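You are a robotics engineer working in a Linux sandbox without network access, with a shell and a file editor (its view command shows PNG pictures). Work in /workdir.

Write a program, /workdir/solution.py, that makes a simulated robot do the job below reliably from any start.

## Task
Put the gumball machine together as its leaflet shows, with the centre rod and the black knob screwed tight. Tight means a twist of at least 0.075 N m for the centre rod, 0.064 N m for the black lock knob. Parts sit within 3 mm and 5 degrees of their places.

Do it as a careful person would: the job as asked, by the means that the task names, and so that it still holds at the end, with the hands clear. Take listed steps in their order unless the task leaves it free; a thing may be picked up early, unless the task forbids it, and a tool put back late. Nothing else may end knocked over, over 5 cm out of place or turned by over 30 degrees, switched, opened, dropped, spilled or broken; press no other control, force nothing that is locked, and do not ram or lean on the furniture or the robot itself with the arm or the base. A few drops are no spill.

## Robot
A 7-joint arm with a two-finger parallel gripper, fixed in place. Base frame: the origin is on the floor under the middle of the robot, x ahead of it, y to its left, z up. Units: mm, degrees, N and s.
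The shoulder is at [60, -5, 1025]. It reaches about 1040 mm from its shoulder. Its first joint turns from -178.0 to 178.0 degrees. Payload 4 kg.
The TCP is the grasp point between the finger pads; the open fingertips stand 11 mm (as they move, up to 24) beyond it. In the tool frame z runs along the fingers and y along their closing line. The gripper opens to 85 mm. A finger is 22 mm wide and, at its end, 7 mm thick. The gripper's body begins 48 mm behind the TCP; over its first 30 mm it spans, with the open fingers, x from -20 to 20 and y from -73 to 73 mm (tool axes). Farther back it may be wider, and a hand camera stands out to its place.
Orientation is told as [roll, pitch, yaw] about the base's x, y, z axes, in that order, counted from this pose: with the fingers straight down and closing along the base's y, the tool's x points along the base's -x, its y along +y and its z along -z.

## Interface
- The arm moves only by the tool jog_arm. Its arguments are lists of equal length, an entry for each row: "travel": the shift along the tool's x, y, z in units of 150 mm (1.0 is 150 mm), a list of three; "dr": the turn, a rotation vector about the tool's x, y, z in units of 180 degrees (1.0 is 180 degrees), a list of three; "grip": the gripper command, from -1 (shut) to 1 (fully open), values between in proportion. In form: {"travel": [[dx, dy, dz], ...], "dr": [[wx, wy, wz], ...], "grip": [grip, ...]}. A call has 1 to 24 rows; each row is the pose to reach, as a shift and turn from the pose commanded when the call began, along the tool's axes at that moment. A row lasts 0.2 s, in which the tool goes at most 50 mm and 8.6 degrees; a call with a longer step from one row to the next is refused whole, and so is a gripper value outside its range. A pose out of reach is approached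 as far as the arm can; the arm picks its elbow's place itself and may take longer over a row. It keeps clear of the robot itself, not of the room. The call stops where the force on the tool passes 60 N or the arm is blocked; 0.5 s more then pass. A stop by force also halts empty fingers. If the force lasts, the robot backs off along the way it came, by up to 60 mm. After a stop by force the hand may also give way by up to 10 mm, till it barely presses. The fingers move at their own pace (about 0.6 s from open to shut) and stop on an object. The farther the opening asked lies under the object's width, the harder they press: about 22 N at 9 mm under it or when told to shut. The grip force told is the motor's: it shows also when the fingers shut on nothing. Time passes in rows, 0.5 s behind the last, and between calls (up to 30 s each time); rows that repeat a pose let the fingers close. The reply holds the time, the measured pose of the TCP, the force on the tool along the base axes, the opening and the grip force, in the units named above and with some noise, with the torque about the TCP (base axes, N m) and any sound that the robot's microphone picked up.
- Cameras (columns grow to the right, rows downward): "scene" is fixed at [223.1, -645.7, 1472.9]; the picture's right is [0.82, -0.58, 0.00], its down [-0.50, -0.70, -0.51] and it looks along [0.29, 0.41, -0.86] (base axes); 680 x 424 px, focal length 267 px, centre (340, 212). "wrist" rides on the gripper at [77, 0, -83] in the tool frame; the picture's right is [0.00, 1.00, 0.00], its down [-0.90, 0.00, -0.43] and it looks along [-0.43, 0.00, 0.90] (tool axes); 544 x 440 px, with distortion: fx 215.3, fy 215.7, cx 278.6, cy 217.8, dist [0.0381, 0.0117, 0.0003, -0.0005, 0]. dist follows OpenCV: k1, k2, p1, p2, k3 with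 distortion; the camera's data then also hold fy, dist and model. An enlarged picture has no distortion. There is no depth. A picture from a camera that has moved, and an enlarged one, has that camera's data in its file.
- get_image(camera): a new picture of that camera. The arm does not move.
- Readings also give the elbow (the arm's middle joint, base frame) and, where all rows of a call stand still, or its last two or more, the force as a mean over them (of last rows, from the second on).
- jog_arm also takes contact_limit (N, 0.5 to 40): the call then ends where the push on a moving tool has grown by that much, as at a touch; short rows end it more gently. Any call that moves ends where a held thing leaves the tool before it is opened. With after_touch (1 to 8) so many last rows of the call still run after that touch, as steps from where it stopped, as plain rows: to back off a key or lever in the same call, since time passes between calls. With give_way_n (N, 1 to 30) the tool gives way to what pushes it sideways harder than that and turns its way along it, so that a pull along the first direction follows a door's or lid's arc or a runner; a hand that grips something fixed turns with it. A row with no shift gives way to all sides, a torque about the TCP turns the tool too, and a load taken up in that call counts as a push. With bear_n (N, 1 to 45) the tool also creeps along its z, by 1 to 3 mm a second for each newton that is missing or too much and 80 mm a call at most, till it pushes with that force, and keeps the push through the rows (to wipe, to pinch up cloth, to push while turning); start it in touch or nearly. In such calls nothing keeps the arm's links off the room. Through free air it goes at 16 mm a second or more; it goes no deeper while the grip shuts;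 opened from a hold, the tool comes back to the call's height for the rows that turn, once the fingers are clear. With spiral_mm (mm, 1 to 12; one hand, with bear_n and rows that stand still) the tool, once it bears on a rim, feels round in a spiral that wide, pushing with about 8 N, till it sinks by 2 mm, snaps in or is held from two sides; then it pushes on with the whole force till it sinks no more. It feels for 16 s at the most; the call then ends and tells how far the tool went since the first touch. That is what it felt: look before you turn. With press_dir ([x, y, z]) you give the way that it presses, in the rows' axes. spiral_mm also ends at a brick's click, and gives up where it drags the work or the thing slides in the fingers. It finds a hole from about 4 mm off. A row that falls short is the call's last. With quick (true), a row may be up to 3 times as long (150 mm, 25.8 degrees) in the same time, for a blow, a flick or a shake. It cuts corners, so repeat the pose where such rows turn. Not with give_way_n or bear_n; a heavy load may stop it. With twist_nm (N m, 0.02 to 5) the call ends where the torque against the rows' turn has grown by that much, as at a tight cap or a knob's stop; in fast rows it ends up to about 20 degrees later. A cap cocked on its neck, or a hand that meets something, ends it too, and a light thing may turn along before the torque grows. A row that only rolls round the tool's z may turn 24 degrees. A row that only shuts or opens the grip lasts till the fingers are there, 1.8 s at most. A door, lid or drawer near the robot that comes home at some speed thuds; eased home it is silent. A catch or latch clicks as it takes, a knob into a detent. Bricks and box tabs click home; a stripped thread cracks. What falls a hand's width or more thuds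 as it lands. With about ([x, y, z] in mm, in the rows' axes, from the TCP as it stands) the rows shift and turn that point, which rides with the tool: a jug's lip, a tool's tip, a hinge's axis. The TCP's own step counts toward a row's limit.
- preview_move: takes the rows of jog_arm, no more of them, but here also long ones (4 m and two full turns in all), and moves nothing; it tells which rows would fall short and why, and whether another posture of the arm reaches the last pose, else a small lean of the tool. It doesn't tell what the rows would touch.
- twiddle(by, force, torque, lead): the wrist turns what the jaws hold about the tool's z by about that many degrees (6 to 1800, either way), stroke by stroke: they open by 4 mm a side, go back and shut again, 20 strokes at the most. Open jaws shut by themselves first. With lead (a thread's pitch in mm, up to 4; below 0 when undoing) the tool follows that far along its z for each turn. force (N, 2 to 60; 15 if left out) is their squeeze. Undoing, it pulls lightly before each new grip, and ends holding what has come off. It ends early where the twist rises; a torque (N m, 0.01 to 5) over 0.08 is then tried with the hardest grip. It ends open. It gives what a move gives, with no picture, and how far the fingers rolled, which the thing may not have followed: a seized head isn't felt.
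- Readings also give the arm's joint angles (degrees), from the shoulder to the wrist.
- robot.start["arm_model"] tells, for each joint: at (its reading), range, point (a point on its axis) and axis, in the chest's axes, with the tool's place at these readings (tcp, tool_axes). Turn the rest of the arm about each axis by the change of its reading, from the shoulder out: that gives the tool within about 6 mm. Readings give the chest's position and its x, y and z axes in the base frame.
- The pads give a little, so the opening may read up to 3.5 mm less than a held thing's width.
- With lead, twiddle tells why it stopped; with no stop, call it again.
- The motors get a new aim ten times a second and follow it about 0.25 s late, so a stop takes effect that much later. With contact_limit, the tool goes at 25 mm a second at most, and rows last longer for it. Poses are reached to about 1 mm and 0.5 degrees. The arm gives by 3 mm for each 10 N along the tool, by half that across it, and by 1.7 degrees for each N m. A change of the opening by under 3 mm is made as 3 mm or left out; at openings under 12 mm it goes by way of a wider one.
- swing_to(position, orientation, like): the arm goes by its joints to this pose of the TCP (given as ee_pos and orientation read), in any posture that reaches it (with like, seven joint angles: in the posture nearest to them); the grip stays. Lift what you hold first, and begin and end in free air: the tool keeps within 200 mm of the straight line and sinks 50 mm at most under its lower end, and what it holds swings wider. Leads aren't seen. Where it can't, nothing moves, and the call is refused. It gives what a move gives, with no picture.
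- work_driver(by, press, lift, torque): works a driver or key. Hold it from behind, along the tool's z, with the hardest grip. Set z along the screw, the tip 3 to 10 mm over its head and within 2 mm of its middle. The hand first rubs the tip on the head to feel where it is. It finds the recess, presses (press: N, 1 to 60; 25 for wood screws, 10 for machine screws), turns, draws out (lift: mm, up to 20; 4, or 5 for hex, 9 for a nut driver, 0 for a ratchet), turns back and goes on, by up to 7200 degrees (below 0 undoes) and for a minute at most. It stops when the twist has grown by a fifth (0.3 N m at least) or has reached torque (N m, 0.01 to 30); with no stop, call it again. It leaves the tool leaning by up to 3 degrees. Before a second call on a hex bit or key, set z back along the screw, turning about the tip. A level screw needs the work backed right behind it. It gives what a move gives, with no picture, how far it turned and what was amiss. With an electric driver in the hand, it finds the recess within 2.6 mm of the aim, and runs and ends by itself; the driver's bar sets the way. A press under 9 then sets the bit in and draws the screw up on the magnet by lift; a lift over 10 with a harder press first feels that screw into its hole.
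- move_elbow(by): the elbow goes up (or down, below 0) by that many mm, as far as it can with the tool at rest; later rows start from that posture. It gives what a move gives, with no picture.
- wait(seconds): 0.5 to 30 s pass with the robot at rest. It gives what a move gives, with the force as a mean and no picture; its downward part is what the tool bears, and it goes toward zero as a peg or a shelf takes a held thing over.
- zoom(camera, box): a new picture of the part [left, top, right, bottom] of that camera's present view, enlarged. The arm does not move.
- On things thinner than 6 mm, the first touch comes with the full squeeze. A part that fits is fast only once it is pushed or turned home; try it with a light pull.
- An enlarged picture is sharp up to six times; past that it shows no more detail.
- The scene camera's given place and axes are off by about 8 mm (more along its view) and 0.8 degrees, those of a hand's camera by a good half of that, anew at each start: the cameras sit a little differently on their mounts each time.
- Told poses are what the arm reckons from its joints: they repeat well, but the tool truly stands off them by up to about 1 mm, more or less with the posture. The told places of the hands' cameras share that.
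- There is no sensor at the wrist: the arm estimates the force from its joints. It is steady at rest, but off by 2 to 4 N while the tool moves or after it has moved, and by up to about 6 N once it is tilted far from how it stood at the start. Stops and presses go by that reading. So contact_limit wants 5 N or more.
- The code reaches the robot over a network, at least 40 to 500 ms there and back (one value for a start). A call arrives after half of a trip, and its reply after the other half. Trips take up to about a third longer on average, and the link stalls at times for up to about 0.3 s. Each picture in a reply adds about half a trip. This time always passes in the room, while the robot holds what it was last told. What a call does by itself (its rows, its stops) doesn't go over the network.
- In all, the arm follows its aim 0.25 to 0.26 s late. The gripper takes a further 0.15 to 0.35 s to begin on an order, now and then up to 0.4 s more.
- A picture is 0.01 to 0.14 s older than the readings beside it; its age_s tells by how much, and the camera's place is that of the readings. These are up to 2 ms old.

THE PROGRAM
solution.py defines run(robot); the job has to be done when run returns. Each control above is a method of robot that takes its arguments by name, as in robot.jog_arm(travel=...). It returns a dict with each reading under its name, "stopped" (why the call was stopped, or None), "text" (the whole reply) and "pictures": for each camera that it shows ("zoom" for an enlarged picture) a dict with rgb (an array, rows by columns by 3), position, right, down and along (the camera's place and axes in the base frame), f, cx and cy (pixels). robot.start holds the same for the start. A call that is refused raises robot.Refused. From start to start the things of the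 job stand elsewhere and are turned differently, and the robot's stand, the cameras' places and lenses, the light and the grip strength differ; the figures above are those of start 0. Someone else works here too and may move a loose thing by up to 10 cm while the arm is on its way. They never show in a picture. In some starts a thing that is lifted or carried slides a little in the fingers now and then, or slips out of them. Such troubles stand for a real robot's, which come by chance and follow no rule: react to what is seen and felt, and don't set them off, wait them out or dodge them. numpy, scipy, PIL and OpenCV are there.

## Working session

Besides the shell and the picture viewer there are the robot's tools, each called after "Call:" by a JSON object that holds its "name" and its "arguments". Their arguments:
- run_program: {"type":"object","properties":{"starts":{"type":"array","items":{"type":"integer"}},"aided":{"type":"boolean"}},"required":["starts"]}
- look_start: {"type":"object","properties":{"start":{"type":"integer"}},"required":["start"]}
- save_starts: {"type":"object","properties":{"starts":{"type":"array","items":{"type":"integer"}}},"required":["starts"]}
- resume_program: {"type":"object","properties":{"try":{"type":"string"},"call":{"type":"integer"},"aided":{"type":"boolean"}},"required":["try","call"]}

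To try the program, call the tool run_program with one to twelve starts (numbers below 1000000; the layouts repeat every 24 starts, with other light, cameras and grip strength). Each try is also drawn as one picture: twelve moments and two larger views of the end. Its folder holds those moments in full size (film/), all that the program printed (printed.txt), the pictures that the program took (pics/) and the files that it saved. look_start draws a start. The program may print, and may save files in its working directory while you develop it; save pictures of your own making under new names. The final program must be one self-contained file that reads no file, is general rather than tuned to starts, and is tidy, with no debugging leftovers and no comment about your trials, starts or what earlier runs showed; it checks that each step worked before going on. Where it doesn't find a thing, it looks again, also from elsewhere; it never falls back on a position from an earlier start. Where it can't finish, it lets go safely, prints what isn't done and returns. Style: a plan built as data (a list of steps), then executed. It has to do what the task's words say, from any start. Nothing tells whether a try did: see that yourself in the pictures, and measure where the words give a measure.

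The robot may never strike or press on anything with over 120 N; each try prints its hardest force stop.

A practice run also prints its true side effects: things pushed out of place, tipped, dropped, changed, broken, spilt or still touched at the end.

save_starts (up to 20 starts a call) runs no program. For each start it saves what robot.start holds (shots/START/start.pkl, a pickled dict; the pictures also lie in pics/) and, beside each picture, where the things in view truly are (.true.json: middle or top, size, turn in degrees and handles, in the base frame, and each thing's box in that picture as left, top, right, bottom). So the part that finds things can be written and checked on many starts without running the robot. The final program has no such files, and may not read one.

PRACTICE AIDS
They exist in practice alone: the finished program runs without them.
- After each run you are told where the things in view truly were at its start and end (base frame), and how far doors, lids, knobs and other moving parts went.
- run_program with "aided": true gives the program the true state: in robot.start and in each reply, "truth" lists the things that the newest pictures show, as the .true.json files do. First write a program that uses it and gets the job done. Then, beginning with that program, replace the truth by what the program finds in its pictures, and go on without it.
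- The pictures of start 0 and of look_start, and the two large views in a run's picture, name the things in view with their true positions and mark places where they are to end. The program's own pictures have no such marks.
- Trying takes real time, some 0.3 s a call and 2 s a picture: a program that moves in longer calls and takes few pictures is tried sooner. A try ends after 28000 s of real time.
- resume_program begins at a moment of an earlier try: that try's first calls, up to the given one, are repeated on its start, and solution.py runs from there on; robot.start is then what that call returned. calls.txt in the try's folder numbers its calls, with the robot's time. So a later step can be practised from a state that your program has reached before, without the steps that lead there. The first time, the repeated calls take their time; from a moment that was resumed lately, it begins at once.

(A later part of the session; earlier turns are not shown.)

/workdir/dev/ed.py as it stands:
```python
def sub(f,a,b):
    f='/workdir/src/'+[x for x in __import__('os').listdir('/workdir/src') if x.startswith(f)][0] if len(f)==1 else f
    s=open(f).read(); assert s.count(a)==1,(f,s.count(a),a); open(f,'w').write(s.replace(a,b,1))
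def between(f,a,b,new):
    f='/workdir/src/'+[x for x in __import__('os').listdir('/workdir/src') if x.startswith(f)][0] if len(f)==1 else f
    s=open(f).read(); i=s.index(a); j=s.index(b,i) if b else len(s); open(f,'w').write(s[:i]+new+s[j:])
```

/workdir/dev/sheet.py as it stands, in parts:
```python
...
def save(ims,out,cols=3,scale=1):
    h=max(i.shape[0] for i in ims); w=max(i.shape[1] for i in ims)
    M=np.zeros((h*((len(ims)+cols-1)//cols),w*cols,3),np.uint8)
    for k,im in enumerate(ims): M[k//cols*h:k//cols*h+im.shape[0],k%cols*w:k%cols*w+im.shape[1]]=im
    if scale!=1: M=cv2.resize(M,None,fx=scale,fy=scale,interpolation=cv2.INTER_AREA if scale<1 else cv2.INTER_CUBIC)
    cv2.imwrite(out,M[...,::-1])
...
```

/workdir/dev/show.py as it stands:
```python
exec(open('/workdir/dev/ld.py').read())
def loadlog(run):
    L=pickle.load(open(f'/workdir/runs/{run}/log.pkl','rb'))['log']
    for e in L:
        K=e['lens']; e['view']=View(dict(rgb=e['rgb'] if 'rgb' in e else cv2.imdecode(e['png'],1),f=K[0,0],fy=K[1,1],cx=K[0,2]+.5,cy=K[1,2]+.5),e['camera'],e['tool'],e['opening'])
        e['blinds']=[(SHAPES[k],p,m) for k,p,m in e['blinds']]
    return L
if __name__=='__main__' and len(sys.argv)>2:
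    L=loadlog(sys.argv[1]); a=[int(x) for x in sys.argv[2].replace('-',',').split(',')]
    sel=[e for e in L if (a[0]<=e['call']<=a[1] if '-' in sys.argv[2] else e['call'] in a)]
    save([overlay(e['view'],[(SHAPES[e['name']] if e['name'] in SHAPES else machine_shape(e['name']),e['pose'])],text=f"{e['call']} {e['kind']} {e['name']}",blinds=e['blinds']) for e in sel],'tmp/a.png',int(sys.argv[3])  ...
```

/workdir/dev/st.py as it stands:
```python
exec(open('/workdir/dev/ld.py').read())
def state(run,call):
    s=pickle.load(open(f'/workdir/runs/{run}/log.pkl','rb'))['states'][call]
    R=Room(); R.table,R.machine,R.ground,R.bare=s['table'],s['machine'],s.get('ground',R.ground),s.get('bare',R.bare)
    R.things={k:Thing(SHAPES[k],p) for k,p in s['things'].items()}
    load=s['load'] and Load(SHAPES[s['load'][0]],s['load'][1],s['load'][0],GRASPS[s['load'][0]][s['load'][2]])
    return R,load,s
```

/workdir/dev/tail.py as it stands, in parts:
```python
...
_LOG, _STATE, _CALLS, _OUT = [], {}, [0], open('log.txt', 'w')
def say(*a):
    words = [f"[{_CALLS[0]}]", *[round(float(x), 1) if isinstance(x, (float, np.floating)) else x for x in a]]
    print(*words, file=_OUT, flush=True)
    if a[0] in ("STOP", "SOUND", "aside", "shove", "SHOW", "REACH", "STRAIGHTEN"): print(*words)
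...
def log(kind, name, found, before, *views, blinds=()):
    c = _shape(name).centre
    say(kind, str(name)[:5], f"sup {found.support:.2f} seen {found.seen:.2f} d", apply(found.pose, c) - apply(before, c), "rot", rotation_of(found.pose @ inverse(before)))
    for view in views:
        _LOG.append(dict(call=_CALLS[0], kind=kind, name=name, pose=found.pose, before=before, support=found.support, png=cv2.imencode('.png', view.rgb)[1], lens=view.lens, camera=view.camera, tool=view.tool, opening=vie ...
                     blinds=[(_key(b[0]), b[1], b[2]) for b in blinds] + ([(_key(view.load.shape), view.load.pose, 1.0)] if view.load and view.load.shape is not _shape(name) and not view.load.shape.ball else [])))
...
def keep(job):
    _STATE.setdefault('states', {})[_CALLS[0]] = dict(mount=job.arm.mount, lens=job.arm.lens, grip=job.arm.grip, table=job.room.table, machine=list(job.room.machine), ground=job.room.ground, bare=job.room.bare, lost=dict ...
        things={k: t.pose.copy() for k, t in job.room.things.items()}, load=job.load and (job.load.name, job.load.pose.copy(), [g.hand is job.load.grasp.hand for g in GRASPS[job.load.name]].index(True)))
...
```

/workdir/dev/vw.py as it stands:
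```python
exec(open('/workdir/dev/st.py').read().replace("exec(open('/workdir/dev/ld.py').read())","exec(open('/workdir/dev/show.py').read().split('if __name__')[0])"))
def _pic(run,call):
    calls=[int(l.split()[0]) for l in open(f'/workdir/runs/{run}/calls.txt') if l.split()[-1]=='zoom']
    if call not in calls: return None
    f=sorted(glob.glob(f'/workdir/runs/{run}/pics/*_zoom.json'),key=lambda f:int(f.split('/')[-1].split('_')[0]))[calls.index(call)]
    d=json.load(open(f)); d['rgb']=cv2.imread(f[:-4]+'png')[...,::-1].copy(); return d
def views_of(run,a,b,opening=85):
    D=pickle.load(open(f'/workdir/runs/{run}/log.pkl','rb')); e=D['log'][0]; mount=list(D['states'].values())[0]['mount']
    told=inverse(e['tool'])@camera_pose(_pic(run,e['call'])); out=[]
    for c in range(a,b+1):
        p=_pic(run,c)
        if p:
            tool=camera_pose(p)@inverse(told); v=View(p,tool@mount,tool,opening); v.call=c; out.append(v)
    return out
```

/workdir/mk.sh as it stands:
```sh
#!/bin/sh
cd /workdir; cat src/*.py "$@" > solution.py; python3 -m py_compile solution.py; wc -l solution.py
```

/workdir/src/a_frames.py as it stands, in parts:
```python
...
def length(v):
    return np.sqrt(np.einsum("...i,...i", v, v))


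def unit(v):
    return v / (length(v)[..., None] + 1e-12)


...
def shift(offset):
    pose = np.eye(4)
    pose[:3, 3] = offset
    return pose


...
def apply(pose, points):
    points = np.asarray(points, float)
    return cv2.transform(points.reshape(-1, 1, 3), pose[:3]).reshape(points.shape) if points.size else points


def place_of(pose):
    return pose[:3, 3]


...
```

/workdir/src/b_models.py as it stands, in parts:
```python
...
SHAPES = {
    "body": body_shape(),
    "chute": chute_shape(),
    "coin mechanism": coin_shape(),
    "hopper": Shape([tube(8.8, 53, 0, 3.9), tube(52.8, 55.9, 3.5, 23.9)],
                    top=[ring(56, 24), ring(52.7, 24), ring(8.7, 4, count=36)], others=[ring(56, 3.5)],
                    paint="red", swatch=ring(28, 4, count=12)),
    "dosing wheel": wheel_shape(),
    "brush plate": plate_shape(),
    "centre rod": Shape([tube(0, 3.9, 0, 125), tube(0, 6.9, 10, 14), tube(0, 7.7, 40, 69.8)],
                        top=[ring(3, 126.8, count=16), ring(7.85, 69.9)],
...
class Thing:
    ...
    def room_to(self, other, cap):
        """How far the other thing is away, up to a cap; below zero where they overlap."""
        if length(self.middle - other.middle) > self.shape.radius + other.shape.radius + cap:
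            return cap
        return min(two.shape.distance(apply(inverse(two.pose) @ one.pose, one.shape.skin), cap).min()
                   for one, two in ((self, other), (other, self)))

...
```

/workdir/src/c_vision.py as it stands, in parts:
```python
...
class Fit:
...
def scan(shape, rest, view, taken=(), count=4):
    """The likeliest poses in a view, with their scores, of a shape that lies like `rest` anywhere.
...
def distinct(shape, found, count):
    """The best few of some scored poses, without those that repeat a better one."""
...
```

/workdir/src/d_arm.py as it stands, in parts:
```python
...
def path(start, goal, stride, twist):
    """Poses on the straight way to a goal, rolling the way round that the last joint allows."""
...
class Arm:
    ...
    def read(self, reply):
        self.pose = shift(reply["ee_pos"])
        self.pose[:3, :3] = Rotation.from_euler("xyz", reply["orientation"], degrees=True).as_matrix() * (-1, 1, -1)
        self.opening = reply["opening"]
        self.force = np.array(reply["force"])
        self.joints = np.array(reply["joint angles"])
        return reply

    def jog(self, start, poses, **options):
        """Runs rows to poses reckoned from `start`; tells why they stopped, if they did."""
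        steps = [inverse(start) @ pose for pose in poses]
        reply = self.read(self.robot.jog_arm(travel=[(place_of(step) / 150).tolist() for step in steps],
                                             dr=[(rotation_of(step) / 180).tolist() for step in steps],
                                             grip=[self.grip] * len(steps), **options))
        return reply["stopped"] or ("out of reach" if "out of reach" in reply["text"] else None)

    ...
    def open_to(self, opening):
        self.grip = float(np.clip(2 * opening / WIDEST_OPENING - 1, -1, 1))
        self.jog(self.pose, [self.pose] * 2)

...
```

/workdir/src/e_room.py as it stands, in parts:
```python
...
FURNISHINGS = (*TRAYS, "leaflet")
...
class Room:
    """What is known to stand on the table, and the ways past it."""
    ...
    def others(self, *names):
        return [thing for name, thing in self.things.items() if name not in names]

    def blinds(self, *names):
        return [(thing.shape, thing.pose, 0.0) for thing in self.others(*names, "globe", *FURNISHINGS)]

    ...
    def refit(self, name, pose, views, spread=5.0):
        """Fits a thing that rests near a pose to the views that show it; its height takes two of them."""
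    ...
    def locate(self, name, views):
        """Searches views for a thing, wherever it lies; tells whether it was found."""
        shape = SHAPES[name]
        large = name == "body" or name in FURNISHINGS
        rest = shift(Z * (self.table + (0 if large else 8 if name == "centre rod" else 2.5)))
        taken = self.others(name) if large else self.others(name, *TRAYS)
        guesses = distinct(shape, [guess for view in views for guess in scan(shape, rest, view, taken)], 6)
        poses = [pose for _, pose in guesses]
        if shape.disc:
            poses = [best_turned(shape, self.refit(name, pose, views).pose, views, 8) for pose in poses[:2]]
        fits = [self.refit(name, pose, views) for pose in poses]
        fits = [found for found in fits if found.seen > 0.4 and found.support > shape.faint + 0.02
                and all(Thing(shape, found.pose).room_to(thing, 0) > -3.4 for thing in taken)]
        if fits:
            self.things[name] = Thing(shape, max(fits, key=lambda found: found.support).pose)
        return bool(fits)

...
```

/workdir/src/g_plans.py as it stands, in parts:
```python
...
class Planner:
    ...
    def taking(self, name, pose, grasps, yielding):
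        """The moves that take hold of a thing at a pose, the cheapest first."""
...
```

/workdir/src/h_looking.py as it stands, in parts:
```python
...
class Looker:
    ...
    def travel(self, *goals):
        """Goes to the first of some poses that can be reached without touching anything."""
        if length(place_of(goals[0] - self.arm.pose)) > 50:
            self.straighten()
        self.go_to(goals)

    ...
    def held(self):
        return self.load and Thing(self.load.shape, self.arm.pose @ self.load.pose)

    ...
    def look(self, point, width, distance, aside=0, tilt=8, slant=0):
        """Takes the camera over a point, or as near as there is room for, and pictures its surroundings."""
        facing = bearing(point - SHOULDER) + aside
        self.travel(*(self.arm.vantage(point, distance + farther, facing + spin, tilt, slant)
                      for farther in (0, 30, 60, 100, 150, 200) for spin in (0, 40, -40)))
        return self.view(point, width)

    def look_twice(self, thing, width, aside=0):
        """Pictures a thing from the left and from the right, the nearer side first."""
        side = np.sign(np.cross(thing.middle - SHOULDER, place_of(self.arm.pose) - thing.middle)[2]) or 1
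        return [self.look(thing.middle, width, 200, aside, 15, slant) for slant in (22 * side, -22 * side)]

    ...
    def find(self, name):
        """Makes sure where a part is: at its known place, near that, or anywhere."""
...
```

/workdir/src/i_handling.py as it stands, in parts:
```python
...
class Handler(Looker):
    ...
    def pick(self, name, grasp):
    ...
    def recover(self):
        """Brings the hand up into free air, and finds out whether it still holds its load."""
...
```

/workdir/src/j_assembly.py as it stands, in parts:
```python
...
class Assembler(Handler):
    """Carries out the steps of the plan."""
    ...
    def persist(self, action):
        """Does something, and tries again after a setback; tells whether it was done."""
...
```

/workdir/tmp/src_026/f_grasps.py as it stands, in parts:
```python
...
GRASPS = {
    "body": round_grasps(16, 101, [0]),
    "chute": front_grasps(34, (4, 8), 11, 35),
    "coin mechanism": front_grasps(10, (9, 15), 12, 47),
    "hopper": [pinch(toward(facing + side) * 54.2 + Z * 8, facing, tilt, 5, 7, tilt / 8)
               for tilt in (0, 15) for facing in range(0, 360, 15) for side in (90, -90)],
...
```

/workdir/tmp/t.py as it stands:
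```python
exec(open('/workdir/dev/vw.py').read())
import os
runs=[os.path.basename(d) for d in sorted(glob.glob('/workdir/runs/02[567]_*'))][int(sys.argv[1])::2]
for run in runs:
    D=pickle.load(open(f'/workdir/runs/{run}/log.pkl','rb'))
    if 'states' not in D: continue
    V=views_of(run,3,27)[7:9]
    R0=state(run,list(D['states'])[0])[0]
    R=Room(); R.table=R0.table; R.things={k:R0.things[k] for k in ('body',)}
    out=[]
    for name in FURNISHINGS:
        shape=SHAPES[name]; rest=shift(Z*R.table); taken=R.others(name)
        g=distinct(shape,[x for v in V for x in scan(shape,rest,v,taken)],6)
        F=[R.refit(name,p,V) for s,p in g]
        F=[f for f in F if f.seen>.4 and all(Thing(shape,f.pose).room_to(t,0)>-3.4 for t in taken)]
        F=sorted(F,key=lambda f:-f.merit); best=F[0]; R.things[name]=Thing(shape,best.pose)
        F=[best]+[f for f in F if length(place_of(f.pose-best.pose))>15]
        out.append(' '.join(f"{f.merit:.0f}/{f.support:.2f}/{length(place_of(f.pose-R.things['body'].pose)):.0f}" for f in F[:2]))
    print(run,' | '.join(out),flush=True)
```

```bash
cd /workdir; sed -i 's/F=sorted(F,key=lambda f:-f.merit)/K=lambda f:f.support*f.seen-length(place_of(f.pose-R.things["body"].pose))\/2000; F=sorted(F,key=lambda f:-K(f))/; s/{f.merit:.0f}\//{K(f):.2f}\//' tmp/t.py; python3 tmp/t.py 0 > tmp/o0 & python3 tmp/t.py 1 > tmp/o1; wait; cat tmp/o0 tmp/o1
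```

```text
025_start1 0.45/0.55/202 0.28/0.40/227 | 0.28/0.40/227 0.10/0.19/194 | 0.53/0.71/212 0.12/0.29/273
025_start4 0.37/0.48/209 0.32/0.42/216 | 0.32/0.42/216 0.14/0.27/257 | 0.63/0.72/192 0.62/0.85/470
025_start8 0.36/0.47/220 0.24/0.37/234 | 0.24/0.37/234 0.14/0.25/221 | 0.56/0.66/164 0.35/0.50/273
026_start11 0.36/0.46/206 0.24/0.38/272 | 0.23/0.28/91 0.19/0.31/229 | 0.51/0.62/215 0.21/0.43/256
026_start6 0.37/0.49/228 0.24/0.39/296 | 0.22/0.35/227 0.11/0.23/251 | 0.53/0.61/158 0.26/0.54/305
026_start9 0.44/0.54/212 0.35/0.46/220 | 0.35/0.46/220 0.12/0.43/420 | 0.63/0.84/423 0.54/0.68/225
027_start12 0.40/0.52/220 0.33/0.43/206 | 0.33/0.43/206 0.17/0.21/85 | 0.57/0.80/461 0.44/0.67/219
027_start14 0.45/0.55/203 0.28/0.40/244 | 0.24/0.36/229 0.05/0.23/316 | 0.28/0.72/308 0.24/0.38/156
027_start4 0.37/0.47/208 0.32/0.42/216 | 0.32/0.42/216 0.13/0.27/257 | 0.63/0.72/192
025_start3 0.42/0.53/235 0.35/0.45/200 | 0.35/0.45/200 0.10/0.30/401 | 0.59/0.70/224 0.58/0.80/433
025_start5 0.37/0.48/208 0.26/0.37/227 | 0.26/0.37/227 0.08/0.28/406 | 0.56/0.67/211 0.17/0.36/250
026_start7 0.36/0.47/218 0.26/0.37/213 | 0.26/0.37/213 0.06/0.25/387 | 0.39/0.68/245 0.12/0.25/256
027_start10 0.38/0.49/214 0.30/0.41/223 | 0.30/0.41/223 0.14/0.47/434 | 0.56/0.68/217 0.23/0.44/247
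027_start13 0.45/0.57/214 0.30/0.44/280 | 0.27/0.39/227 0.23/0.30/94 | 0.54/0.73/184 -0.03/0.39/491
027_start15 0.45/0.56/198 0.29/0.40/223 | 0.29/0.40/223 0.12/0.43/425 | 0.56/0.67/216 0.30/0.46/231
```

```bash
cd /workdir; cat > tmp/t.py <<'E'
exec(open('/workdir/dev/vw.py').read())
import os
runs=[os.path.basename(d) for d in sorted(glob.glob('/workdir/runs/02[567]_*'))][int(sys.argv[1])::2]
rows=[]
for run in runs:
    D=pickle.load(open(f'/workdir/runs/{run}/log.pkl','rb'))
    if 'states' not in D: continue
    V=views_of(run,3,27)[7:9]
    R0=state(run,list(D['states'])[0])[0]
    R=Room(); R.table=R0.table; R.things={k:R0.things[k] for k in ('body',)}
    for name in FURNISHINGS:
        shape=SHAPES[name]; rest=shift(Z*R.table); taken=R.others(name)
        g=distinct(shape,[x for v in V for x in scan(shape,rest,v,taken)],6)
        F=[R.refit(name,p,V) for s,p in g]
        F=[f for f in F if f.seen>.4 and all(Thing(shape,f.pose).room_to(t,0)>-3.4 for t in taken)]
        d=lambda f:length(place_of(f.pose-R.things['body'].pose))
        best=max(F,key=lambda f:f.merit*f.support*np.exp(-d(f)/300)); R.things[name]=Thing(shape,best.pose)
        if name!='first tray': rows.append((run,name,[(f.merit,f.support,f.seen,d(f),length(place_of(f.pose-best.pose))<12,*place_of(f.pose)[:2]) for f in F]))
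pickle.dump(rows,open(f'tmp/o{sys.argv[1]}','wb'))
E
python3 tmp/t.py 0 & python3 tmp/t.py 1; wait; python3 - <<'E'
import pickle,numpy as np
rows=pickle.load(open('/workdir/tmp/o0','rb'))+pickle.load(open('/workdir/tmp/o1','rb'))
for nm in ('second tray','leaflet'):
  print(nm,[tuple(int(x) for x in [f for f in F if f[4]][0][5:]) for r,n,F in rows if n==nm])
  for p in (0,1,2):
    for L in (150,300,500):
        r=[]
        for run,name,F in rows:
            if name!=nm: continue
            F=np.array(F); k=F[:,0]*F[:,1]**p*np.exp(-F[:,3]/L); t=F[:,4]>0
            if (~t).any(): r.append(k[~t].max()/k[t].max())
        print(p,L,np.round(sorted(r)[-4:],2))
E
```

```text
second tray [(412, -373), (575, -341), (546, -371), (379, -409), (497, -393), (536, -297), (474, -387), (445, -355), (575, -340), (574, -340), (491, -255), (429, -402), (508, -265), (441, -336), (612, -295)]
0 150 [0.45 0.47 0.53 1.56]
0 300 [0.38 0.45 0.72 1.  ]
0 500 [0.47 0.48 0.84 0.87]
1 150 [0.26 0.32 0.5  1.19]
1 300 [0.4  0.41 0.76 0.8 ]
1 500 [0.52 0.54 0.64 0.96]
2 150 [0.22 0.23 0.56 0.91]
2 300 [0.45 0.47 0.58 0.88]
2 500 [0.56 0.62 0.62 1.12]
leaflet [(371, -770), (608, -632), (492, -731), (620, -546), (510, -675), (549, -635), (461, -738), (357, -740), (609, -632), (544, -711), (528, -593), (373, -808), (443, -654), (428, -672), (592, -653)]
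0 150 [0.52 0.6  0.76 2.91]
0 300 [0.58 0.65 0.8  1.75]
0 500 [0.6  0.67 0.82 1.43]
1 150 [0.34 0.37 0.52 1.54]
1 300 [0.37 0.4  0.55 0.93]
1 500 [0.39 0.42 0.56 0.76]
2 150 [0.22 0.23 0.36 0.82]
2 300 [0.27 0.28 0.38 0.49]
2 500 [0.33 0.37 0.39 0.4 ]
```

```bash
cd /workdir; cat > tmp/e.py <<'E'
exec(open('/workdir/dev/ed.py').read())
sub('e','''        if fits:
            self.things[name] = Thing(shape, max(fits, key=lambda found: found.support).pose)
''','''
        def likelihood(found):
            away = length(place_of(found.pose - self.things["body"].pose))
            return found.support ** 2 * found.merit * np.exp(-away / 300) if name in FURNISHINGS else found.support

        if fits:
            self.things[name] = Thing(shape, max(fits, key=likelihood).pose)
''')
E
python3 tmp/e.py; cat > tmp/drop.py <<'E'

def _run(robot):
    job = Assembler(robot); arm, room = job.arm, job.room
    job.persist(job.measure_body); job.persist(job.find_parts); keep(job)
    rng = np.random.default_rng(int(abs(room.things["body"].pose[0, 3])))
    truth = {}
    get = robot._r.zoom
    for name in ("chute", "coin mechanism", "knob", "centre rod", "lid", "dosing wheel", "hopper", "globe"):
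        try:
            job.find(name); part = room.things[name]
            takes = job.planner.taking(name, part.pose, GRASPS[name], ())
            if not takes: say("no take", name); continue
            job.pick(name, ([t for t in takes if t.grasp.seats] + takes)[0].grasp)
            way = (place_of(room.things["body"].pose) - place_of(arm.pose)) * (1, 1, 0)
            far = min(rng.uniform(40, 100), length(way) - 110)
            goal = shift(unit(way) * far + Z * rng.uniform(30, 90)) @ arm.pose
            job.travel(goal)
            height = job.held().bottom - room.table
            room.lost[name] = near = job.held().middle
            job.load = None
            rows = [shift(unit(way) * 6 * k) @ arm.pose for k in (1, 2, 3, 4)]
            arm.grip = 2 * (arm.opening + 8) / 85.2 - 1
            arm.jog(arm.pose, rows)
            arm.open_to(60)
            near = np.array([*near[:2], room.table])
            views = [job.look(near, 300, 300, 0, 12, slant) for slant in (20, -20)]
            r = get(camera="wrist", box=[0, 0, 544, 440]); _CALLS[0] += 1
            t = [t for t in r["truth"] if t["name"].split()[-1] == name.split()[-1]]
            print(name, round(height), t and (np.round(t[0]["centre"] - near).astype(int).tolist(), t[0]["tilt"]))
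            log("drop", name, Fit(part.pose, 0, 0, 0), part.pose, *views, blinds=room.blinds(name))
            keep(job); truth[name] = t
            if t:
                c = np.array(t[0]["centre"])
                if name in ("chute", "coin mechanism", "knob", "centre rod") or t[0]["tilt"] > 5:
                    log("near", name, Fit(part.pose, 0, 0, 0), part.pose, *job.look_twice(Thing(part.shape, shift(c - part.shape.centre)), part.shape.radius + 120), blinds=room.blinds(name))
                if name != "centre rod": room.things[name] = Thing(part.shape, shift(c - part.shape.centre))
        except Setback as e:
            print(name, "setback", e); job.recover()
    _STATE["truth"] = truth
E
./mk.sh dev/tail.py tmp/drop.py
```

```text
1991 solution.py
```

Call:
{"name": "run_program", "arguments": {"starts": [1,4,9,11,15,16], "aided": true}}

```text
start 1: the program ran to its end; ended at 394 s after 246 calls; force stops 0; side effects: none; picture: runs/028_start1/film.png
truly, at the start (base frame, mm): red machine body middle [298.0, -568.0, 804.0], turned -142.0 degrees; gumball chute middle [86.0, -553.0, 761.0], turned 32.0 degrees; coin mechanism middle [156.0, -622.0, 767.0], turned -134.0 degrees; red hopper middle [366.0, -286.0, 756.0], turned 54.0 degrees; white dosing wheel middle [155.0, -801.0, 755.0], turned 42.0 degrees; silver brush plate middle [38.0, -669.0, 751.0], turned -134.0 degrees; clear globe middle [469.0, -431.0, 796.0], turned -140.0 degrees; red globe lid middle [230.0, -692.0, 757.0], turned -134.0 degrees; centre rod middle [379.0, -453.0, 812.0], turned -139.0 degrees; black lock knob middle [417.0, -515.0, 753.0], turned -80.0 degrees
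truly, at the end (base frame, mm): red machine body middle [298.0, -568.0, 804.0], turned -142.0 degrees; gumball chute middle [86.0, -553.0, 761.0], turned 32.0 degrees; coin mechanism middle [222.0, -629.0, 765.0], turned -143.0 degrees; red hopper middle [339.0, -384.0, 767.0], turned 53.0 degrees; white dosing wheel middle [212.0, -714.0, 769.0], turned 42.0 degrees; silver brush plate middle [38.0, -669.0, 751.0], turned -134.0 degrees; clear globe middle [429.0, -470.0, 807.0], turned -139.0 degrees; red globe lid middle [249.0, -669.0, 761.0], turned -132.0 degrees; centre rod middle [357.0, -406.0, 752.0], turned -32.0 degrees; black lock knob middle [398.0, -523.0, 758.0], turned -66.0 degrees; grey parts tray middle [413.0, -377.0, 749.0], turned -139.0 degrees; orange t-shirt middle [639.0, -225.0, 766.0], its own corners (two of the hem, then the upper outer ends) [[657.0, -218.0, 741.0], [591.0, -201.0, 741.0], [550.0, -191.0, 745.0], [737.0, -230.0, 741.0]], the middle of its top edge [557.0, -144.0, 741.0], 24% lying open; folded orange t-shirt middle [845.0, -445.0, 792.0], turned -135.0 degrees; folded orange t-shirt middle [853.0, -455.0, 771.0], turned -134.0 degrees; folded orange t-shirt middle [850.0, -446.0, 750.0], turned -136.0 degrees; yellow plug middle [768.0, -100.0, 748.0], turned -135.0 degrees
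chute setback the fingers did not get hold of the chute
coin mechanism 87 ([27, -20, 26], 89)
knob 107 ([-2, 1, 17], 23)
centre rod 97 ([1, 68, 11], 93)
lid 74 ([2, -4, 20], 12)
dosing wheel 64 ([3, 2, 28], 18)
hopper 68 ([-5, -7, 27], 13)
globe 90 ([7, 4, 66], 15)
FINISHED
real 464 cpu 44 MB 204

start 4: the program ran to its end; ended at 416 s after 246 calls; force stops 0; side effects: none; picture: runs/028_start4/film.png
truly, at the start (base frame, mm): red machine body middle [452.0, -517.0, 804.0], turned -143.0 degrees; gumball chute middle [250.0, -519.0, 761.0], turned -134.0 degrees; coin mechanism middle [355.0, -415.0, 762.0], turned 109.0 degrees; red hopper middle [550.0, -242.0, 756.0], turned 38.0 degrees; white dosing wheel middle [282.0, -718.0, 755.0], turned -134.0 degrees; silver brush plate middle [192.0, -624.0, 751.0], turned -134.0 degrees; clear globe middle [687.0, -361.0, 796.0], turned -40.0 degrees; red globe lid middle [384.0, -649.0, 757.0], turned -134.0 degrees; centre rod middle [548.0, -421.0, 812.0], turned -135.0 degrees; black lock knob middle [416.0, -313.0, 753.0], turned 118.0 degrees
truly, at the end (base frame, mm): red machine body middle [452.0, -517.0, 804.0], turned -143.0 degrees; gumball chute middle [290.0, -523.0, 764.0], turned -133.0 degrees; coin mechanism middle [415.0, -402.0, 754.0], turned 109.0 degrees; red hopper middle [524.0, -321.0, 756.0], turned 39.0 degrees; white dosing wheel middle [319.0, -676.0, 755.0], turned -134.0 degrees; silver brush plate middle [192.0, -624.0, 751.0], turned -134.0 degrees; clear globe middle [610.0, -420.0, 803.0], turned -40.0 degrees; red globe lid middle [401.0, -613.0, 763.0], turned -129.0 degrees; centre rod middle [550.0, -388.0, 752.0], turned 138.0 degrees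; black lock knob middle [423.0, -336.0, 758.0], turned 134.0 degrees; grey parts tray middle [576.0, -343.0, 749.0], turned -135.0 degrees; orange t-shirt middle [816.0, -190.0, 766.0], its own corners (two of the hem, then the upper outer ends) [[833.0, -183.0, 741.0], [768.0, -166.0, 741.0], [727.0, -156.0, 745.0], [914.0, -195.0, 741.0]], the middle of its top edge [734.0, -109.0, 741.0], 24% lying open; gumball machine leaflet middle [668.0, -706.0, 873.0], turned -141.0 degrees; folded orange t-shirt middle [1022.0, -409.0, 792.0], turned -135.0 degrees
truly, parts that move: drawer lock key turns from 0 (shut) to 90 (open) degrees: 0 at the start, 0 to 0 on the way, 0 at the end
chute 93 ([-7, -2, 23], 13)
coin mechanism 69 ([44, 37, 13], 90)
knob 73 ([-4, 26, 17], 20)
centre rod 79 ([-6, -5, 67], 0)
lid 81 ([-1, 2, 22], 16)
dosing wheel 74 ([5, 6, 14], 0)
hopper 115 ([-4, -6, 15], 0)
globe 73 ([-1, -7, 62], 9)
FINISHED
real 485 cpu 42 MB 207

start 9: the program ran to its end; ended at 369 s after 233 calls; force stops 0; side effects: none; picture: runs/028_start9/film.png
truly, at the start (base frame, mm): red machine body middle [396.0, -467.0, 804.0], turned -135.0 degrees; gumball chute middle [324.0, -367.0, 757.0], turned 114.0 degrees; coin mechanism middle [441.0, -568.0, 762.0], turned -90.0 degrees; red hopper middle [510.0, -208.0, 756.0], turned -139.0 degrees; white dosing wheel middle [256.0, -707.0, 755.0], turned -136.0 degrees; silver brush plate middle [168.0, -610.0, 751.0], turned -136.0 degrees; clear globe middle [609.0, -321.0, 796.0], turned -139.0 degrees; red globe lid middle [323.0, -603.0, 757.0], turned 103.0 degrees; centre rod middle [505.0, -376.0, 812.0], turned -139.0 degrees; black lock knob middle [530.0, -418.0, 753.0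], turned 179.0 degrees; grey parts tray middle [258.0, -635.0, 748.0], turned -136.0 degrees
truly, at the end (base frame, mm): red machine body middle [398.0, -465.0, 804.0], turned -135.0 degrees; gumball chute middle [261.0, -368.0, 757.0], turned 117.0 degrees; coin mechanism middle [410.0, -571.0, 755.0], turned -105.0 degrees; red hopper middle [479.0, -287.0, 756.0], turned -139.0 degrees; white dosing wheel middle [308.0, -623.0, 762.0], turned -136.0 degrees; silver brush plate middle [168.0, -610.0, 751.0], turned -136.0 degrees; clear globe middle [534.0, -397.0, 800.0], turned -135.0 degrees; red globe lid middle [356.0, -549.0, 764.0], turned 104.0 degrees; centre rod middle [494.0, -477.0, 748.0], turned -154.0 degrees; black lock knob middle [530.0, -418.0, 753.0], turned 179.0 degrees; grey parts tray middle [538.0, -300.0, 749.0], turned -139.0 degrees; grey parts tray middle [258.0, -635.0, 748.0], turned -136.0 degrees; gumball machine leaflet middle [607.0, -710.0, 873.0], turned -142.0 degrees
[53] SOUND ['heard: thud']
chute 88 ([3, -9, 17], 5)
[81] SOUND ['heard: thud']
coin mechanism 93 ([-31, -4, 15], 90)
knob setback the fingers did not get hold of the knob
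centre rod 85 ([-32, -35, 61], 18)
lid 66 ([12, 16, 24], 8)
[176] SOUND ['heard: thud']
dosing wheel 104 ([3, 1, 22], 9)
hopper 74 ([-4, -10, 16], 0)
globe 89 ([0, -24, 60], 5)
FINISHED
real 431 cpu 42 MB 201

start 11: the program ran to its end; ended at 394 s after 245 calls; force stops 0; side effects: gb chute was dropped, not set down; gb rod was dropped, not set down; gb globe was dropped, not set down; gb hopper was dropped, not set down; picture: runs/028_start11/film.png
truly, at the start (base frame, mm): red machine body middle [410.0, -492.0, 804.0], turned -132.0 degrees; gumball chute middle [317.0, -341.0, 757.0], turned 161.0 degrees; coin mechanism middle [253.0, -513.0, 766.0], turned -154.0 degrees; red hopper middle [511.0, -218.0, 756.0], turned -136.0 degrees; white dosing wheel middle [217.0, -668.0, 755.0], turned -42.0 degrees; silver brush plate middle [118.0, -581.0, 751.0], turned -122.0 degrees; clear globe middle [615.0, -326.0, 796.0], turned -136.0 degrees; red globe lid middle [325.0, -599.0, 757.0], turned 1.0 degrees; centre rod middle [514.0, -386.0, 812.0], turned -136.0 degrees; black lock knob middle [482.0, -347.0, 753.0], turned -169.0 degrees; grey parts tray middle [237.0, -612.0, 748.0], turned -135.0 degrees; grey parts tray middle [543.0, -309.0, 749.0], turned -136.0 degrees
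truly, at the end (base frame, mm): red machine body middle [410.0, -492.0, 804.0], turned -133.0 degrees; gumball chute middle [385.0, -330.0, 757.0], turned -170.0 degrees; coin mechanism middle [302.0, -531.0, 768.0], turned -158.0 degrees; red hopper middle [493.0, -270.0, 756.0], turned -136.0 degrees; white dosing wheel middle [280.0, -614.0, 761.0], turned -42.0 degrees; silver brush plate middle [118.0, -581.0, 751.0], turned -122.0 degrees; clear globe middle [582.0, -349.0, 796.0], turned -136.0 degrees; red globe lid middle [347.0, -574.0, 762.0], turned 11.0 degrees; centre rod middle [460.0, -443.0, 798.0], turned -144.0 degrees; black lock knob middle [440.0, -415.0, 749.0], turned -155.0 degrees; grey parts tray middle [543.0, -309.0, 749.0], turned -136.0 degrees; gumball machine leaflet middle [682.0, -617.0, 873.0], turned -139.0 degrees; grey parts tray middle [237.0, -612.0, 748.0], turned -135.0 degrees; orange t-shirt middle [780.0, -155.0, 766.0], its own corners (two of the hem, then the upper outer ends) [[798.0, -148.0, 741.0], [733.0, -131.0, 741.0], [692.0, -120.0, 745.0], [878.0, -159.0, 741.0]], the middle of its top edge [698.0, -74.0, 741.0], 24% lying open
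[56] SOUND ['heard: thud']
chute 115 ([46, 53, 17], 125)
coin mechanism 110 ([-6, -21, 28], 18)
knob 87 ([-18, -20, 9], 0)
[138] SOUND ['heard: thud']
centre rod 126 ([-25, -30, 58], 26)
lid 84 ([5, 5, 22], 15)
dosing wheel 103 ([9, 6, 21], 8)
[216] SOUND ['heard: thud']
hopper 106 ([-3, -8, 16], 0)
[239] SOUND ['heard: thud']
globe 113 ([-1, 4, 56], 0)
FINISHED
real 468 cpu 45 MB 208

start 15: the program ran to its end; ended at 339 s after 247 calls; force stops 0; side effects: none; picture: runs/028_start15/film.png
truly, at the start (base frame, mm): red machine body middle [473.0, -470.0, 804.0], turned -133.0 degrees; gumball chute middle [370.0, -390.0, 757.0], turned -90.0 degrees; coin mechanism middle [294.0, -448.0, 766.0], turned -178.0 degrees; red hopper middle [579.0, -208.0, 756.0], turned -136.0 degrees; white dosing wheel middle [365.0, -713.0, 755.0], turned 14.0 degrees; silver brush plate middle [240.0, -593.0, 751.0], turned -134.0 degrees; clear globe middle [684.0, -315.0, 796.0], turned -136.0 degrees; red globe lid middle [405.0, -581.0, 757.0], turned 21.0 degrees; centre rod middle [583.0, -376.0, 812.0], turned -136.0 degrees; black lock knob middle [618.0, -418.0, 753.0], turned 44.0 degrees
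truly, at the end (base frame, mm): red machine body middle [473.0, -470.0, 804.0], turned -133.0 degrees; gumball chute middle [322.0, -408.0, 754.0], turned -39.0 degrees; coin mechanism middle [381.0, -410.0, 756.0], turned 134.0 degrees; red hopper middle [544.0, -279.0, 756.0], turned -132.0 degrees; white dosing wheel middle [403.0, -631.0, 768.0], turned 14.0 degrees; silver brush plate middle [239.0, -593.0, 751.0], turned -134.0 degrees; clear globe middle [642.0, -354.0, 803.0], turned -137.0 degrees; red globe lid middle [411.0, -573.0, 758.0], turned 16.0 degrees; centre rod middle [577.0, -337.0, 752.0], turned 142.0 degrees; black lock knob middle [564.0, -442.0, 749.0], turned 42.0 degrees; grey parts tray middle [612.0, -299.0, 749.0], turned -136.0 degrees; orange t-shirt middle [851.0, -155.0, 766.0], its own corners (two of the hem, then the upper outer ends) [[869.0, -148.0, 741.0], [803.0, -131.0, 741.0], [762.0, -120.0, 745.0], [949.0, -159.0, 741.0]], the middle of its top edge [769.0, -74.0, 741.0], 24% lying open
chute 100 ([-67, -3, 14], 90)
[84] SOUND ['heard: thud']
coin mechanism 119 ([42, 48, 16], 85)
knob 81 ([-14, -10, 9], 0)
centre rod 100 ([14, 66, 12], 90)
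[167] SOUND ['heard: thud']
lid 122 ([-4, -9, 18], 2)
dosing wheel 80 ([1, 4, 28], 17)
hopper 96 ([-13, -10, 16], 0)
globe 76 ([3, -4, 63], 9)
FINISHED
real 430 cpu 44 MB 210

start 16: the program ran to its end; ended at 290 s after 205 calls; force stops 0; side effects: none; picture: runs/028_start16/film.png
truly, at the start (base frame, mm): red machine body middle [402.0, -530.0, 804.0], turned -141.0 degrees; gumball chute middle [348.0, -690.0, 761.0], turned 35.0 degrees; coin mechanism middle [299.0, -427.0, 762.0], turned -113.0 degrees; red hopper middle [473.0, -247.0, 756.0], turned -135.0 degrees; white dosing wheel middle [221.0, -761.0, 755.0], turned 119.0 degrees; silver brush plate middle [89.0, -628.0, 751.0], turned -165.0 degrees; clear globe middle [580.0, -353.0, 796.0], turned -135.0 degrees; red globe lid middle [292.0, -631.0, 757.0], turned 134.0 degrees; centre rod middle [479.0, -415.0, 812.0], turned -135.0 degrees; black lock knob middle [541.0, -478.0, 753.0], turned 31.0 degrees; grey parts tray middle [508.0, -337.0, 749.0], turned -135.0 degrees
truly, at the end (base frame, mm): red machine body middle [402.0, -530.0, 804.0], turned -141.0 degrees; gumball chute middle [348.0, -690.0, 761.0], turned 35.0 degrees; coin mechanism middle [289.0, -482.0, 754.0], turned 128.0 degrees; red hopper middle [442.0, -338.0, 756.0], turned -134.0 degrees; white dosing wheel middle [257.0, -721.0, 755.0], turned 119.0 degrees; silver brush plate middle [89.0, -628.0, 751.0], turned -165.0 degrees; clear globe middle [521.0, -412.0, 810.0], turned -134.0 degrees; red globe lid middle [331.0, -593.0, 760.0], turned 143.0 degrees; centre rod middle [579.0, -463.0, 755.0], turned -8.0 degrees; black lock knob middle [489.0, -519.0, 750.0], turned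 -137.0 degrees; grey parts tray middle [507.0, -337.0, 749.0], turned -135.0 degrees; gumball machine leaflet middle [602.0, -669.0, 873.0], turned -136.0 degrees; grey parts tray middle [204.0, -658.0, 748.0], turned -131.0 degrees; orange t-shirt middle [745.0, -190.0, 766.0], its own corners (two of the hem, then the upper outer ends) [[763.0, -183.0, 741.0], [697.0, -166.0, 741.0], [656.0, -156.0, 745.0], [843.0, -195.0, 741.0]], the middle of its top edge [663.0, -109.0, 741.0], 24% lying open
[59] SOUND ['heard: thud']
coin mechanism 117 ([-47, -21, 14], 90)
[88] SOUND ['heard: thud']
knob 115 ([-26, -23, 13], 135)
centre rod 85 ([117, -25, 15], 86)
[144] SOUND ['heard: thud']
lid 116 ([10, 12, 20], 23)
dosing wheel 81 ([9, 8, 15], 0)
hopper setback the hopper is not where it was
globe 86 ([-1, -1, 70], 0)
FINISHED
real 355 cpu 41 MB 208
```

```bash
cd /workdir; rm -f tmp/a.png; cat > tmp/v.py <<'E'
exec(open('/workdir/dev/show.py').read().split("if __name__")[0])
ims=[]
for n in (1,4,9,11,15,16):
    L=loadlog(f'028_start{n}')
    for name in sys.argv[1].split(','):
        es=[e for e in L if e['kind']=='near' and e['name'].startswith(name)]
        if es:
            im=cv2.resize(es[0]['view'].rgb[40:400,92:452],(290,290),interpolation=cv2.INTER_AREA); cv2.putText(im,f'{n} {name}',(4,16),0,.55,(255,255,0),2); ims.append(im)
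save(ims,'tmp/a.png',5)
E
python3 tmp/v.py chute,coin,knob,centre
```

```text
(no output)
```

View /workdir/tmp/a.png

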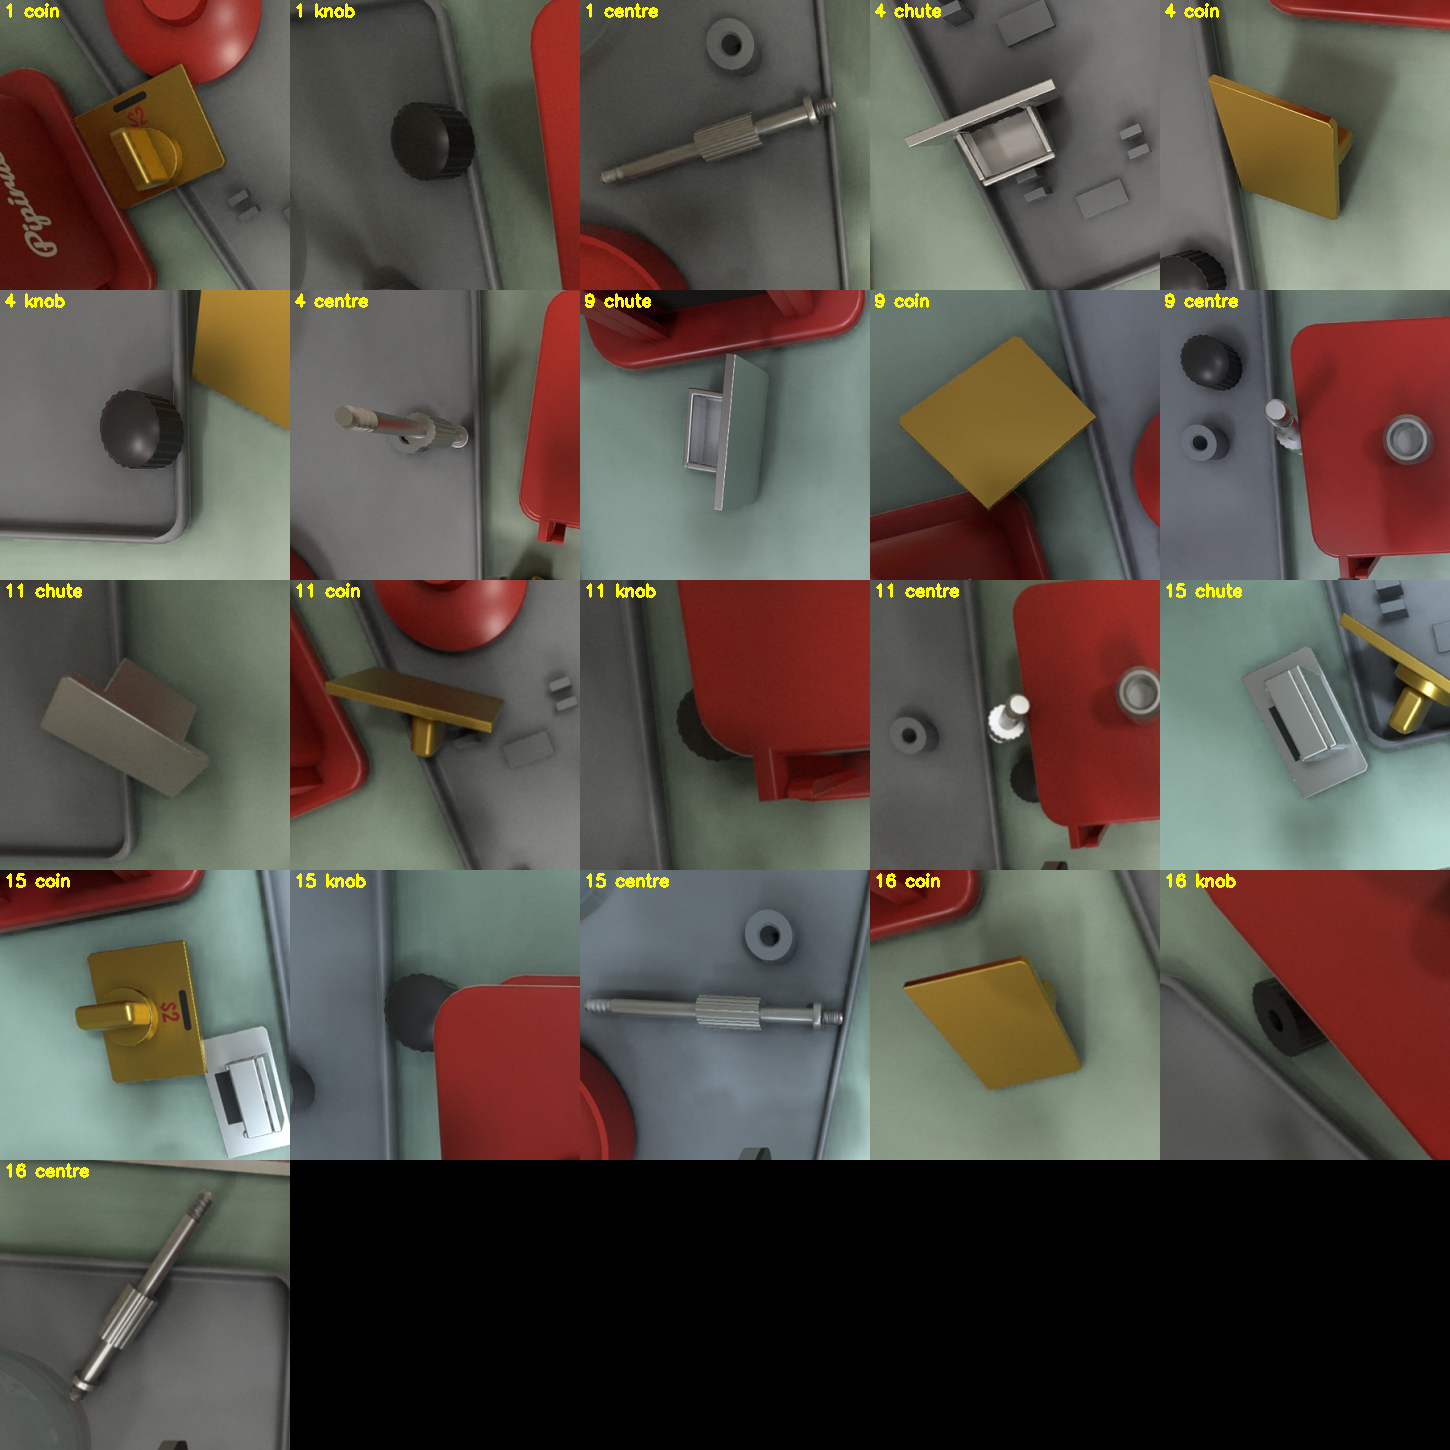

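```bash
cd /workdir; cat > tmp/t.py <<'E'
exec(open('/workdir/dev/st.py').read())
for run,name in (('025_start4','globe'),('027_start13','dosing wheel'),('027_start14','brush plate'),('027_start15','chute')):
    D=pickle.load(open(f'/workdir/runs/{run}/log.pkl','rb')); S=D['states']
    first=list(S.values())[0]['things']
    s=[s for s in S.values() if name in s['lost']][0]
    m=apply(first[name],SHAPES[name].centre)
    later=[e for e in D['log'] if e['name']==name and e['kind']=='sight' and e['call']>[c for c in S if name in S[c]['lost']][0]]
    print(run,name,'lost at',s['lost'][name]-m,'body at',place_of(s['things']['body'])-m, 'found',[apply(e['pose'],SHAPES[name].centre)-m for e in later[:1]])
E
python3 tmp/t.py; sed -n 156,161p runs/027_start13/calls.txt; sed -n 304,310p runs/027_start14/calls.txt;  sed -n 68,74p runs/027_start15/calls.txt
```

```text
025_start4 globe lost at [-219.58 -146.38  256.24] body at [-233.06 -158.27  -54.5 ] found [array([-461.83,  126.3 ,   -2.1 ])]
027_start13 dosing wheel lost at [ -0.64  -0.55 129.72] body at [200.79 192.73 -13.45] found [array([-1.63,  0.77,  1.57])]
027_start14 brush plate lost at [ -0.95  -1.22 100.8 ] body at [232.16 162.1  -10.61] found [array([-0.48,  1.08,  1.12])]
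027_start15 chute lost at [ 29.47 -10.08 103.29] body at [106.18 -80.18 -18.84] found [array([-16.29,  52.71,  -5.9 ])]
156 308.7 s jog_arm
157 310.9 s jog_arm
158 313.2 s jog_arm
159 313.7 s zoom
160 316.2 s jog_arm
161 317.5 s jog_arm
304 582.6 s jog_arm
305 585.0 s jog_arm
306 587.3 s jog_arm
307 587.7 s zoom
308 590.2 s move_elbow
309 592.0 s jog_arm
310 593.4 s jog_arm
68 134.8 s jog_arm
69 136.9 s jog_arm
70 138.9 s jog_arm
71 138.9 s zoom
72 141.0 s move_elbow
73 142.9 s jog_arm
74 143.9 s jog_arm
```

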